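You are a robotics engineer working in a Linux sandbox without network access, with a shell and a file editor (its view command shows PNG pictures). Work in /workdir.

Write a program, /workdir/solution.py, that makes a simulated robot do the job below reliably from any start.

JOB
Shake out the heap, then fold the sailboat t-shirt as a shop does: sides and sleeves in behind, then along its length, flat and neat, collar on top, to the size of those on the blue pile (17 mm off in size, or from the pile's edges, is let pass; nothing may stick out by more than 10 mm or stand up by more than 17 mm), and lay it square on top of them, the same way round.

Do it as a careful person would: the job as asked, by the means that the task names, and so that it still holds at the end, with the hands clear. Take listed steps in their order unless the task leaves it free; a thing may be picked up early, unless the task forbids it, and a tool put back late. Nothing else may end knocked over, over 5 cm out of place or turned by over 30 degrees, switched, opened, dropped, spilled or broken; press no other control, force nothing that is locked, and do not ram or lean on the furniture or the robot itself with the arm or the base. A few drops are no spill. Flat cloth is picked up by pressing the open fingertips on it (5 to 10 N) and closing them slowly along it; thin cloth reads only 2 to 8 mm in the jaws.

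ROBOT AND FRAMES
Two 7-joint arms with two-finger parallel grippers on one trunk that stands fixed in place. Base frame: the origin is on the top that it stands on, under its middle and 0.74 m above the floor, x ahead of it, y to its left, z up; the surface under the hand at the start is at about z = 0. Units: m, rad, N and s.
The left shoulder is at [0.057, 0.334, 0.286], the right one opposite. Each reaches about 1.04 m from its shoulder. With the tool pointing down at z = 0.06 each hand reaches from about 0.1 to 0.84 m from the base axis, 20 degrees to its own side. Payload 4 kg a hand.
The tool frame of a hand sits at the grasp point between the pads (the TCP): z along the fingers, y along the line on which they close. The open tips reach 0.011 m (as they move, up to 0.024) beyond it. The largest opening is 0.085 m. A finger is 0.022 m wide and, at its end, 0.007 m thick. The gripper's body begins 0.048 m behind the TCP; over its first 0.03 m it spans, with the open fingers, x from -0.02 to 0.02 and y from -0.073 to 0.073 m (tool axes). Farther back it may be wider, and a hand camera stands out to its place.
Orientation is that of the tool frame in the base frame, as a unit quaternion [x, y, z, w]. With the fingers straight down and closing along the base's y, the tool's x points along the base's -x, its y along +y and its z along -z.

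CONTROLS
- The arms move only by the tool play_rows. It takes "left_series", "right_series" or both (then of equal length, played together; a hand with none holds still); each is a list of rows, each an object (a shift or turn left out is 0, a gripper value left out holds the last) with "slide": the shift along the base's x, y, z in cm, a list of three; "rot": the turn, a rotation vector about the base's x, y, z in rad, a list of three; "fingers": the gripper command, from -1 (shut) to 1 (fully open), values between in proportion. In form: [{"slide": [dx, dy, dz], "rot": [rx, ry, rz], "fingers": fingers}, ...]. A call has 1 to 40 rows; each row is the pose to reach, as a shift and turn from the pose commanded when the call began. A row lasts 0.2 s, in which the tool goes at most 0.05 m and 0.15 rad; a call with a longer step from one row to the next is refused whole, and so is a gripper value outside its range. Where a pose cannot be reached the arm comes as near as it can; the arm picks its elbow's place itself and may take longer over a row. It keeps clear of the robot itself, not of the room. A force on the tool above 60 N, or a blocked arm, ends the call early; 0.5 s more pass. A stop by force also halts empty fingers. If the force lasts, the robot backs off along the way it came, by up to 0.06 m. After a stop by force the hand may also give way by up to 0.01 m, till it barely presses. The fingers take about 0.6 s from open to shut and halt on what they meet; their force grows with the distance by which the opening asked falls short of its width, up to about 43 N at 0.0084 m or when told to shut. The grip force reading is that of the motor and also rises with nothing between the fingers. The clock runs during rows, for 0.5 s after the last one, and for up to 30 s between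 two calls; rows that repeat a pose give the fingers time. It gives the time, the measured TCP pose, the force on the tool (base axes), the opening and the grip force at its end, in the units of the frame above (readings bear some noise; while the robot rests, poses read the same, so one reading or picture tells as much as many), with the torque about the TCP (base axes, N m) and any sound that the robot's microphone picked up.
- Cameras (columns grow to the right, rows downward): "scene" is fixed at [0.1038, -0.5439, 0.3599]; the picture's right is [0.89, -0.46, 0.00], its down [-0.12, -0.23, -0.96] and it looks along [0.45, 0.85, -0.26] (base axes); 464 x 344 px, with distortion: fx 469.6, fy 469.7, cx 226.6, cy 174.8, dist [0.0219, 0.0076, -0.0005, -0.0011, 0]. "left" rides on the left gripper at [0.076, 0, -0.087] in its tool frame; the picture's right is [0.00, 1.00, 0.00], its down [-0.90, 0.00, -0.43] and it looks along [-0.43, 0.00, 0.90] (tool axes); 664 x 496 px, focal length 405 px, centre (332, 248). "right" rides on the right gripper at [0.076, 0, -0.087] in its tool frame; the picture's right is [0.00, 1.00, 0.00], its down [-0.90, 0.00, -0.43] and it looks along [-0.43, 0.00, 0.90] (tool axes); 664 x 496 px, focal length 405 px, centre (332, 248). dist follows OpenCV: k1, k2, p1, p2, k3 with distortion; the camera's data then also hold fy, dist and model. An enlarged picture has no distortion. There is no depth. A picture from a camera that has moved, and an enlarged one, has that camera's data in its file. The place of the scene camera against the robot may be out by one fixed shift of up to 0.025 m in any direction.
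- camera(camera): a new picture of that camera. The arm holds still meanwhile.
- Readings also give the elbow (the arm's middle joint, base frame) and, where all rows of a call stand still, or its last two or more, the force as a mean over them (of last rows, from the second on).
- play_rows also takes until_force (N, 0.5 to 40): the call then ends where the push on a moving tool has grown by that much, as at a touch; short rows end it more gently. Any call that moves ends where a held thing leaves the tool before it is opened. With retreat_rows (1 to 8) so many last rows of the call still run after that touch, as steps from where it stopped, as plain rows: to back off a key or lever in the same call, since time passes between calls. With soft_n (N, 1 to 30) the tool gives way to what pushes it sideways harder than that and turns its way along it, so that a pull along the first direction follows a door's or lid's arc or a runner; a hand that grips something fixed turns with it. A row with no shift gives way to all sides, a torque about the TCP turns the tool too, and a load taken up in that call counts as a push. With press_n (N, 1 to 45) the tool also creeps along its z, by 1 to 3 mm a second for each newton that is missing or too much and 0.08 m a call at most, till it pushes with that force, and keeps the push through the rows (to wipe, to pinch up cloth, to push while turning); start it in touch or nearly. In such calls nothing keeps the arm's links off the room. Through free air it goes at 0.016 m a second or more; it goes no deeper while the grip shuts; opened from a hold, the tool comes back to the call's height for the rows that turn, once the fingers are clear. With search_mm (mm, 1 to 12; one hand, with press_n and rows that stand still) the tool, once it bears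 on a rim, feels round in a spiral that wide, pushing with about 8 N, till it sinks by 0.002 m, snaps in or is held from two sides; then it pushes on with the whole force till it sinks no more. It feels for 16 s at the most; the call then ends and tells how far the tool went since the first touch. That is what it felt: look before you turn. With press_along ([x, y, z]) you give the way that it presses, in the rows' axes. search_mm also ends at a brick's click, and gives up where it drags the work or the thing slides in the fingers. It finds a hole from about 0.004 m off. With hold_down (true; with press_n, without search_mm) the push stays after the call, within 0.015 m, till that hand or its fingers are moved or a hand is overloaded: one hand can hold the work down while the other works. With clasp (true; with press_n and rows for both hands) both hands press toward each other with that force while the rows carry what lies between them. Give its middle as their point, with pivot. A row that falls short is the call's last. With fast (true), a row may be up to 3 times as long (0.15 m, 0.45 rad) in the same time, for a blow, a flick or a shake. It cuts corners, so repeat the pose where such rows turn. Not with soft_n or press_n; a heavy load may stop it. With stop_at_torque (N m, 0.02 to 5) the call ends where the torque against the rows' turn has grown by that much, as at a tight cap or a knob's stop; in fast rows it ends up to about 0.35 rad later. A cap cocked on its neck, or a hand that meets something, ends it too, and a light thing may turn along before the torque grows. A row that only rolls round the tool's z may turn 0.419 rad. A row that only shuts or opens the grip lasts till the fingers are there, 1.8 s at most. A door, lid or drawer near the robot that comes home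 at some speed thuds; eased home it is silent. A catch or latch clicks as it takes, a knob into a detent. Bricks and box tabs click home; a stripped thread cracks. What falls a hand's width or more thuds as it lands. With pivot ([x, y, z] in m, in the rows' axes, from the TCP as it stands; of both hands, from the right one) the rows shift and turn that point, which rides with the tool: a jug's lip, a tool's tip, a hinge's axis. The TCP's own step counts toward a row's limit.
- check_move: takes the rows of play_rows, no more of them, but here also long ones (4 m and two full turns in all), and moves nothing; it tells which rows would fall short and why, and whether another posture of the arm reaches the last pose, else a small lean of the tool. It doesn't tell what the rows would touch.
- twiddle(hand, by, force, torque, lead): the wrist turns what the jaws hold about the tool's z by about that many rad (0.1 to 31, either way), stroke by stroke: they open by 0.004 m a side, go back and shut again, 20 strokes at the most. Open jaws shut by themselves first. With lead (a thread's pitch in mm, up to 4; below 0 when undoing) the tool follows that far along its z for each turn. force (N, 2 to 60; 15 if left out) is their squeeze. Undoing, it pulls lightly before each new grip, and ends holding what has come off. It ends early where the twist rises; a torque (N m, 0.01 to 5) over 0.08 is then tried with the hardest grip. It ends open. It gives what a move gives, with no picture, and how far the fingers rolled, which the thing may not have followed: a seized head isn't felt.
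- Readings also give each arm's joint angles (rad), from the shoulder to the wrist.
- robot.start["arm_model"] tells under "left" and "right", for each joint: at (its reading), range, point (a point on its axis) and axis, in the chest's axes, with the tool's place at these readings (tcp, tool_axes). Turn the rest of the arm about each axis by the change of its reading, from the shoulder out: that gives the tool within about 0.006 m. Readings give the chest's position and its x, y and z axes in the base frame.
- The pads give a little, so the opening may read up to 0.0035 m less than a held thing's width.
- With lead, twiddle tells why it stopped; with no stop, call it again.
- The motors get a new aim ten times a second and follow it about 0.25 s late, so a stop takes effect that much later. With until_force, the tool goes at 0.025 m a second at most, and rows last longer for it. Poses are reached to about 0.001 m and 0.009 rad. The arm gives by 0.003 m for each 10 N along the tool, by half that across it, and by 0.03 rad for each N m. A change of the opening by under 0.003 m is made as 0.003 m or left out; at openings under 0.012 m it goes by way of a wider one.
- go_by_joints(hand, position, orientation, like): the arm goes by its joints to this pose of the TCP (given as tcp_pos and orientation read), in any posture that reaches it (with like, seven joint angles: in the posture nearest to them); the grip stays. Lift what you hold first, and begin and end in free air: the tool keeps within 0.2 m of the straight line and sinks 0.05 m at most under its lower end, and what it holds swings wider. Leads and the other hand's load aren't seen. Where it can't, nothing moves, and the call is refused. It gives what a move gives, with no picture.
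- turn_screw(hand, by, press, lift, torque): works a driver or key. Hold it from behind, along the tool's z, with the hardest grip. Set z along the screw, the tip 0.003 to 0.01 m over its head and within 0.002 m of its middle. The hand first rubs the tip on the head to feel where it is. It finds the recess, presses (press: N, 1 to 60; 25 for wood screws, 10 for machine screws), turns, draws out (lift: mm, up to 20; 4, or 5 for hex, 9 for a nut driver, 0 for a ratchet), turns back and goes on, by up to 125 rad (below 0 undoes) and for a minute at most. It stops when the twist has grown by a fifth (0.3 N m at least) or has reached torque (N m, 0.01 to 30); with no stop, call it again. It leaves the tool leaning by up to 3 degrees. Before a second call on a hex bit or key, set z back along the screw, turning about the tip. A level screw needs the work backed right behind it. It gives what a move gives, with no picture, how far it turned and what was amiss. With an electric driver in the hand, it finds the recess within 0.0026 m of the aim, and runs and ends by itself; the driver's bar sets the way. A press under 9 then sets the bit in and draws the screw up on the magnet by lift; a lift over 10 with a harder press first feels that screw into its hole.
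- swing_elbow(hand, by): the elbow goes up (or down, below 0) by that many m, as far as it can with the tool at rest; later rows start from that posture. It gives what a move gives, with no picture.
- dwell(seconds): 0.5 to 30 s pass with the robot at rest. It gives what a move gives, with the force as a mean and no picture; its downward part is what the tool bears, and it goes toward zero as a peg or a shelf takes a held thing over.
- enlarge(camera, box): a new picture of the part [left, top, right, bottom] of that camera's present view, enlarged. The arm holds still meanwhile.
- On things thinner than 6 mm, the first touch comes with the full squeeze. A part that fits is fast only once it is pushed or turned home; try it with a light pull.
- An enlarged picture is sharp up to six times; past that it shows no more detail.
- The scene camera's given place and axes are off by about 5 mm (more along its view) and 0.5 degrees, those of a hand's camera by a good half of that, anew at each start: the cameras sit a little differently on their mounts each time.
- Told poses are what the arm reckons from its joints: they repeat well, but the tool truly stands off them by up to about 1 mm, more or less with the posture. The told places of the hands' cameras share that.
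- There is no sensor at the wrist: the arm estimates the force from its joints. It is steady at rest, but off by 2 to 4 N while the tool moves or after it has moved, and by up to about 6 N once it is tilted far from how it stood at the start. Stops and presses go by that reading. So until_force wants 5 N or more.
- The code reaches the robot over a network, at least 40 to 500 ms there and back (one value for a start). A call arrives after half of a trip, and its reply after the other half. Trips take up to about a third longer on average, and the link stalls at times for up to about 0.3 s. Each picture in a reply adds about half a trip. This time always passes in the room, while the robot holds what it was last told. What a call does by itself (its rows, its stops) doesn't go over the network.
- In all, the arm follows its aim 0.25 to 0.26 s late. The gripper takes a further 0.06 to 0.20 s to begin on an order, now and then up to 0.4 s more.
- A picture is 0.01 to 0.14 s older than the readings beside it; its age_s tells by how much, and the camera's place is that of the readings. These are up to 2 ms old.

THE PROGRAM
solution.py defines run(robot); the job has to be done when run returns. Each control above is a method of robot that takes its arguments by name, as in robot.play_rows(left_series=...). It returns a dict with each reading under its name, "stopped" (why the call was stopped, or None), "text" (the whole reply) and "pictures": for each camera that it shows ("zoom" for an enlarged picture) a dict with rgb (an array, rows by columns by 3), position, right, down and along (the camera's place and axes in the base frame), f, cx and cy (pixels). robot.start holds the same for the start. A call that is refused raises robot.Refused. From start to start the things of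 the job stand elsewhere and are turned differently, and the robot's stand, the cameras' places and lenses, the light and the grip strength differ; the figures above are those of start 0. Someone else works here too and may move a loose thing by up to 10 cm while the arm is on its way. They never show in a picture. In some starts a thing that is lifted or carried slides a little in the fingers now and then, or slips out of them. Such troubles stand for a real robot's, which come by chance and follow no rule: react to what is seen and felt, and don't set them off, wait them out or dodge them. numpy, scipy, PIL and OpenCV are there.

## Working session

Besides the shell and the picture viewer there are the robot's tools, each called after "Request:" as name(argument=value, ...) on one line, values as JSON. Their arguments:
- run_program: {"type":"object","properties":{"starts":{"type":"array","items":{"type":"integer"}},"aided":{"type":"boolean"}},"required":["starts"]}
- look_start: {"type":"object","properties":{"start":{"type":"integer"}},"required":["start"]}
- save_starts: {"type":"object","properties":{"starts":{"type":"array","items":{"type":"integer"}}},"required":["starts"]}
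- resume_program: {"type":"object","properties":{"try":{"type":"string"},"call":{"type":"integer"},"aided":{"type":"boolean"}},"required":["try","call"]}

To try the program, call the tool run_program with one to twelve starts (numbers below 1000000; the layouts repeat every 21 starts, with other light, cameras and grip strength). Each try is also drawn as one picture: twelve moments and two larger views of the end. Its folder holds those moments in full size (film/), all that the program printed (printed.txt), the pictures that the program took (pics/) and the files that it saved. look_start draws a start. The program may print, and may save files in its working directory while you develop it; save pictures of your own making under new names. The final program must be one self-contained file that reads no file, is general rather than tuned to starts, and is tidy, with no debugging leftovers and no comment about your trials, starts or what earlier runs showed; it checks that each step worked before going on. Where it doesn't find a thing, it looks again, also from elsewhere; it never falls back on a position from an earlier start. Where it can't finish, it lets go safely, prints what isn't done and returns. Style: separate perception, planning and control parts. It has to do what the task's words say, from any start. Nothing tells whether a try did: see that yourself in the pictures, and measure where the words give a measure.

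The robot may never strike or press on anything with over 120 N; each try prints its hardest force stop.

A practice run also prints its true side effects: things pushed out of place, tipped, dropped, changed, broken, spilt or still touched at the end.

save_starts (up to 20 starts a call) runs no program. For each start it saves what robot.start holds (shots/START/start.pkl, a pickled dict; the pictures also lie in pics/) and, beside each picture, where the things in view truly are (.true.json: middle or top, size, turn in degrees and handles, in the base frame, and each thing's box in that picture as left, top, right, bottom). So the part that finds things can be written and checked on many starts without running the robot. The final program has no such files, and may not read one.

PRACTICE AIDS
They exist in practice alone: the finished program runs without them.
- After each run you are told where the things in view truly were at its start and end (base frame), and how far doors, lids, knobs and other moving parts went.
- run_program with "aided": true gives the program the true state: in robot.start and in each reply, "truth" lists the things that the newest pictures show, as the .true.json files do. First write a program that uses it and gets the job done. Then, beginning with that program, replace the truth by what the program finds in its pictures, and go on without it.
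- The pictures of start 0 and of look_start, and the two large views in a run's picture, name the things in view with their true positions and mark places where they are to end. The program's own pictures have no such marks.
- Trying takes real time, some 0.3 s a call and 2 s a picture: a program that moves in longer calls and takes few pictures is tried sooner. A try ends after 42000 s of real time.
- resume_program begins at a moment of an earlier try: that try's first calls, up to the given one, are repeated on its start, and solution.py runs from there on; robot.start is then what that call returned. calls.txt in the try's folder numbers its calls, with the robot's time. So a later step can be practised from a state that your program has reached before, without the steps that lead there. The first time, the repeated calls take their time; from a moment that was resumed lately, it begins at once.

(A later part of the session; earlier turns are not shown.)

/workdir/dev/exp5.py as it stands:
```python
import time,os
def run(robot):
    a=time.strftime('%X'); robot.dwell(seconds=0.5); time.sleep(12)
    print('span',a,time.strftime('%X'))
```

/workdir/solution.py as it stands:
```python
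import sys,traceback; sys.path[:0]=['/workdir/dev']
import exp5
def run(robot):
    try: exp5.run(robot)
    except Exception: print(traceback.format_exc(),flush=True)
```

```bash
cd /workdir && grep -rl "every row\|check_move" runs/*/printed.txt runs/*/calls.txt runs/*/log.txt runs/*/solution.py 2>/dev/null | head; grep -h -i "reach\|elbow " runs/00[345]*/printed.txt | cut -c1-500 | head -8; cat dev/top.py dev/sheet.py; cat dev/t10.py
```

```text
runs/006_start0/calls.txt
runs/006_start0/log.txt
runs/006_start0/solution.py
runs/006_start1/solution.py
runs/006_start10/solution.py
runs/006_start14/solution.py
runs/006_start16/solution.py
runs/006_start17/solution.py
runs/006_start19/solution.py
runs/006_start2/solution.py
import numpy as np, cv2, pickle, json
def project(p, P):
    d=P-np.asarray(p['position'])
    z=d@np.asarray(p['along']); x=d@np.asarray(p['right'])/z; y=d@np.asarray(p['down'])/z
    if 'dist' in p and p['dist'] is not None:
        k1,k2,p1,p2,k3=p['dist']; r2=x*x+y*y; s=1+k1*r2+k2*r2**2+k3*r2**3
        x,y=x*s+2*p1*x*y+p2*(r2+2*x*x), y*s+p1*(r2+2*y*y)+2*p2*x*y
    u=p['f']*x+p['cx']; v=p.get('fy',p['f'])*y+p['cy']
    u=np.where(z>0.01,u,-1); 
    return u,v
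def top(p, x0=-0.3,x1=1.0,y0=-0.8,y1=0.8,res=0.004,z=0):
    xs=np.arange(x1,x0,-res); ys=np.arange(y1,y0,-res)
    X,Y=np.meshgrid(xs,ys,indexing='ij')
    u,v=project(p,np.dstack([X,Y,np.full_like(X,z)]))
    im=cv2.remap(p['rgb'],u.astype('f4'),v.astype('f4'),cv2.INTER_LINEAR)
    h,w=p['rgb'].shape[:2]
    return im,(u>=0)&(u<w-1)&(v>=0)&(v<h-1),v
def loadpic(path):
    p=json.load(open(path[:-4]+'.json')); p['rgb']=cv2.imread(path)[:,:,::-1].copy()
    for k in ('position','right','down','along'): p[k]=np.array(p[k])
    return p
if __name__=='__main__':
    from sheet import sheet
    ims=[];L=list(range(21))+[21,22,26]
    for s in L:
        d=pickle.load(open(f'shots/{s}/start.pkl','rb'))
        out=None
        for c in ['scene','left','right']:
            im,ok,v=top(d['pictures'][c],res=0.005)
            if out is None: out=np.zeros_like(im)
            if c!='scene': ok&=v<330
            out[ok]=im[ok]
        out=out[:,:,::-1].copy()
        for y in (0.33,-0.33): cv2.circle(out,(int((0.8-y)/0.005),int((1-0.06)/0.005)),10,(0,0,255),1)
        ims.append(out)
    cv2.imwrite('view/top.png',sheet(ims,6,None,L))
import sys, cv2, numpy as np
def sheet(ims, cols, w=None, labels=None):
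    if w:
        ims=[cv2.resize(i,(w,int(i.shape[0]*w/i.shape[1])),interpolation=cv2.INTER_AREA) for i in ims]
    H=max(i.shape[0] for i in ims); W=max(i.shape[1] for i in ims)
    rows=(len(ims)+cols-1)//cols
    out=np.zeros((rows*H,cols*W,3),np.uint8)
    for k,i in enumerate(ims):
        if i.ndim==2: i=cv2.cvtColor(i,cv2.COLOR_GRAY2BGR)
        r,c=divmod(k,cols); out[r*H:r*H+i.shape[0],c*W:c*W+i.shape[1]]=i
        if labels: cv2.putText(out,str(labels[k]),(c*W+3,r*H+14),0,0.5,(0,255,255),1,cv2.LINE_AA)
    return out
if __name__=='__main__':
    out=sys.argv[1]; cols=int(sys.argv[2]); w=int(sys.argv[3]); fs=sys.argv[4:]
    cv2.imwrite(out,sheet([cv2.imread(f) for f in fs],cols,w,['/'.join(f.split('/')[-3:])[-28:] for f in fs]))
import glob,pickle,json,numpy as np,cv2,util
from sol import *
np.set_printoptions(precision=3,suppress=True)
ims=[]
for s in range(21):
    d=glob.glob(f'/workdir/runs/00[89]_start{s}')[0]
    if s==10: continue
    T,wood=pickle.load(open(d+'/table.pkl','rb')); sh,pl=util.truth(s); pile=Box(pl['centre'][:2],np.radians(pl['yaw']+90),0.184,0.223,0.031)
    hands=[l.split("'camera': '")[1].split("'")[0] for l in open(d+'/log.txt') if 'enlarge' in l][2:4]
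    fs=sorted(glob.glob(d+'/pics/*zoom.png'))[2:4]
    cl=[Cloth(View(util.loadpic(f)).balance(wood[h]),T,pile) for f,h in zip(fs,hands)]
    m=footprint(cl); ends=far_ends(m); g=np.array([spot_near(m,e,0.024) for e in ends])
    s2,s3=np.array(sh['own_corners'][2][:2]),np.array(sh['own_corners'][3][:2])
    ang=bearing(s3-s2)-np.arctan2(-0.161,0.125); R=np.array([along(ang),left_of(along(ang))])
    gl,gr=s2+np.array([0,-0.014])@R,s3+np.array([0.010,-0.002])@R
    if np.linalg.norm(g[0]-gl)>0.1: g=g[::-1]; ends=ends[::-1]
    print(s,(g[0]-gl)@R.T,(g[1]-gr)@R.T,round(np.linalg.norm(ends[0]-ends[1]),3),[c.whole for c in cl],round(area_of(m),4),np.degrees([wrap(bearing(ends[0]-g[0])-ang),wrap(bearing(ends[1]-g[1])-ang)]).round())
    im=util.rgbmap(util.loadpic(fs[0]),0.004); util.poly(im,outline_of(m),(0,255,0))
    for p in g: cv2.circle(im,tuple(int(round(v)) for v in to_cell(p)),2,(0,0,255),-1)
    for p in (gl,gr): cv2.circle(im,tuple(int(round(v)) for v in to_cell(p)),1,(0,255,255),-1)
    c=to_cell(np.array(sh['centre'][:2])).astype(int); ims.append(cv2.resize(util.upright(im[c[1]-75:c[1]+75,c[0]-75:c[0]+75]),None,fx=2,fy=2))
cv2.imwrite('../view/a.png',util.sheet(ims,5))
```

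```bash
cd /workdir && grep -h -B1 -A3 "check_move" runs/006_start0/log.txt | cut -c1-600 | head -20; grep -h "check_move" runs/006_start0/solution.py | cut -c1-400; cd dev; python t10.py | cut -c1-120
```

```text
            o=robot.check_move(**args); print('CHECK',a,b,o['text'], [k for k in o])
0 [-0.001  0.005] [-0.005  0.008] 0.242 [True, True] 0.0296 [103. -53.]
1 [0.001 0.008] [-0.008  0.004] 0.244 [True, True] 0.0287 [101. -55.]
2 [0.001 0.007] [-0.007  0.006] 0.243 [True, True] 0.0276 [103. -55.]
3 [0.008 0.   ] [-0.003  0.004] 0.238 [True, True] 0.0269 [106. -54.]
4 [0.005 0.005] [-0.006  0.006] 0.239 [True, True] 0.0273 [104. -54.]
5 [0.001 0.004] [-0.006  0.007] 0.241 [True, True] 0.028 [108. -52.]
6 [0.001 0.005] [-0.01   0.002] 0.242 [True, True] 0.0287 [101. -57.]
7 [0.003 0.006] [-0.004  0.004] 0.244 [True, True] 0.0286 [104. -54.]
8 [0.    0.009] [-0.008  0.006] 0.244 [True, True] 0.0282 [105. -54.]
9 [-0.006  0.001] [-0.009  0.004] 0.245 [True, True] 0.0287 [116. -53.]
11 [-0.     0.011] [-0.013  0.005] 0.242 [True, True] 0.0286 [100. -55.]
12 [-0.001  0.005] [-0.008  0.008] 0.241 [True, True] 0.0279 [106. -52.]
13 [0.001 0.002] [-0.008  0.003] 0.24 [True, True] 0.0282 [101. -57.]
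14 [0.005 0.006] [-0.004  0.006] 0.241 [True, True] 0.0283 [104. -53.]
15 [0.007 0.002] [-0.006  0.005] 0.237 [True, True] 0.0276 [105. -53.]
16 [-0.002  0.006] [-0.006  0.003] 0.246 [True, True] 0.0295 [102. -54.]
17 [0.001 0.003] [-0.006  0.   ] 0.244 [True, True] 0.0283 [102. -55.]
18 [-0.     0.007] [-0.009  0.005] 0.244 [True, True] 0.0285 [105. -54.]
19 [-0.002  0.003] [-0.01   0.004] 0.242 [True, True] 0.0287 [105. -57.]
20 [0.002 0.004] [-0.006  0.01 ] 0.237 [True, True] 0.028 [102. -54.]
```

```bash
cd /workdir && grep -h -A3 "CHECK" runs/006_start*/printed.txt runs/006_start*/log.txt | cut -c1-500 | head -16; grep -c . runs/006_start0/log.txt; grep -h "check_move" runs/006_start0/calls.txt | cut -c1-300
```

```text
CHECK [0.4        0.08       0.15       1.57079633 0.         0.        ] [ 0.4        -0.08        0.15       -1.57079633  0.          0.        ] every row is in reach ['stopped', 'text', 'every row is in reach', 'pictures']
CHECK [0.4        0.07       0.15       1.57079633 0.         0.        ] [ 0.4        -0.07        0.15       -1.57079633  0.          0.        ] every row is in reach ['stopped', 'text', 'every row is in reach', 'pictures']
CHECK [0.4        0.06       0.15       1.57079633 0.         0.        ] [ 0.4        -0.06        0.15       -1.57079633  0.          0.        ] every row is in reach ['stopped', 'text', 'every row is in reach', 'pictures']
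CHECK [0.4        0.05       0.15       1.57079633 0.         0.        ] [ 0.4        -0.05        0.15       -1.57079633  0.          0.        ] every row is in reach ['stopped', 'text', 'every row is in reach', 'pictures']
CHECK [0.4        0.04       0.15       1.57079633 0.         0.        ] [ 0.4        -0.04        0.15       -1.57079633  0.          0.        ] left hand would fall short: row 1 (row 1: the arm would meet the other arm; short by 0.011 m and 0.052 rad; another posture of the arm reaches the last pose) ['stopped', 'text', 'left hand would fall short', 'pictures']
CHECK [0.4  0.1  0.15 0.   0.   0.  ] [ 0.4  -0.1   0.15  0.    0.    0.  ] every row is in reach ['stopped', 'text', 'every row is in reach', 'pictures']
CHECK [0.4  0.08 0.15 0.   0.   0.  ] [ 0.4  -0.08  0.15  0.    0.    0.  ] every row is in reach ['stopped', 'text', 'every row is in reach', 'pictures']
CHECK [0.4  0.07 0.15 0.   0.   0.  ] [ 0.4  -0.07  0.15  0.    0.    0.  ] every row is in reach ['stopped', 'text', 'every row is in reach', 'pictures']
CHECK [0.4  0.06 0.15 0.   0.   0.  ] [ 0.4  -0.06  0.15  0.    0.    0.  ] every row is in reach ['stopped', 'text', 'every row is in reach', 'pictures']
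CHECK [0.4  0.05 0.15 0.   0.   0.  ] [ 0.4  -0.05  0.15  0.    0.    0.  ] every row is in reach ['stopped', 'text', 'every row is in reach', 'pictures']
CHECK [0.45 0.   0.15 0.   0.   0.  ] [ 0.25        0.          0.15       -1.57079633  0.          0.        ] every row is in reach ['stopped', 'text', 'every row is in reach', 'pictures']
CHECK [0.43 0.   0.15 0.   0.   0.  ] [ 0.27        0.          0.15       -1.57079633  0.          0.        ] every row is in reach ['stopped', 'text', 'every row is in reach', 'pictures']
CHECK [0.42 0.   0.15 0.   0.   0.  ] [ 0.28        0.          0.15       -1.57079633  0.          0.        ] every row is in reach ['stopped', 'text', 'every row is in reach', 'pictures']
CHECK [0.41 0.   0.15 0.   0.   0.  ] [ 0.29        0.          0.15       -1.57079633  0.          0.        ] every row is in reach ['stopped', 'text', 'every row is in reach', 'pictures']
08:17:27
46
8 25.9 s check_move
9 26.2 s check_move
10 26.4 s check_move
11 26.6 s check_move
12 26.9 s check_move
13 27.1 s check_move
14 27.3 s check_move
15 27.6 s check_move
16 27.8 s check_move
17 28.1 s check_move
18 28.3 s check_move
19 28.6 s check_move
20 28.8 s check_move
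21 29.0 s check_move
```

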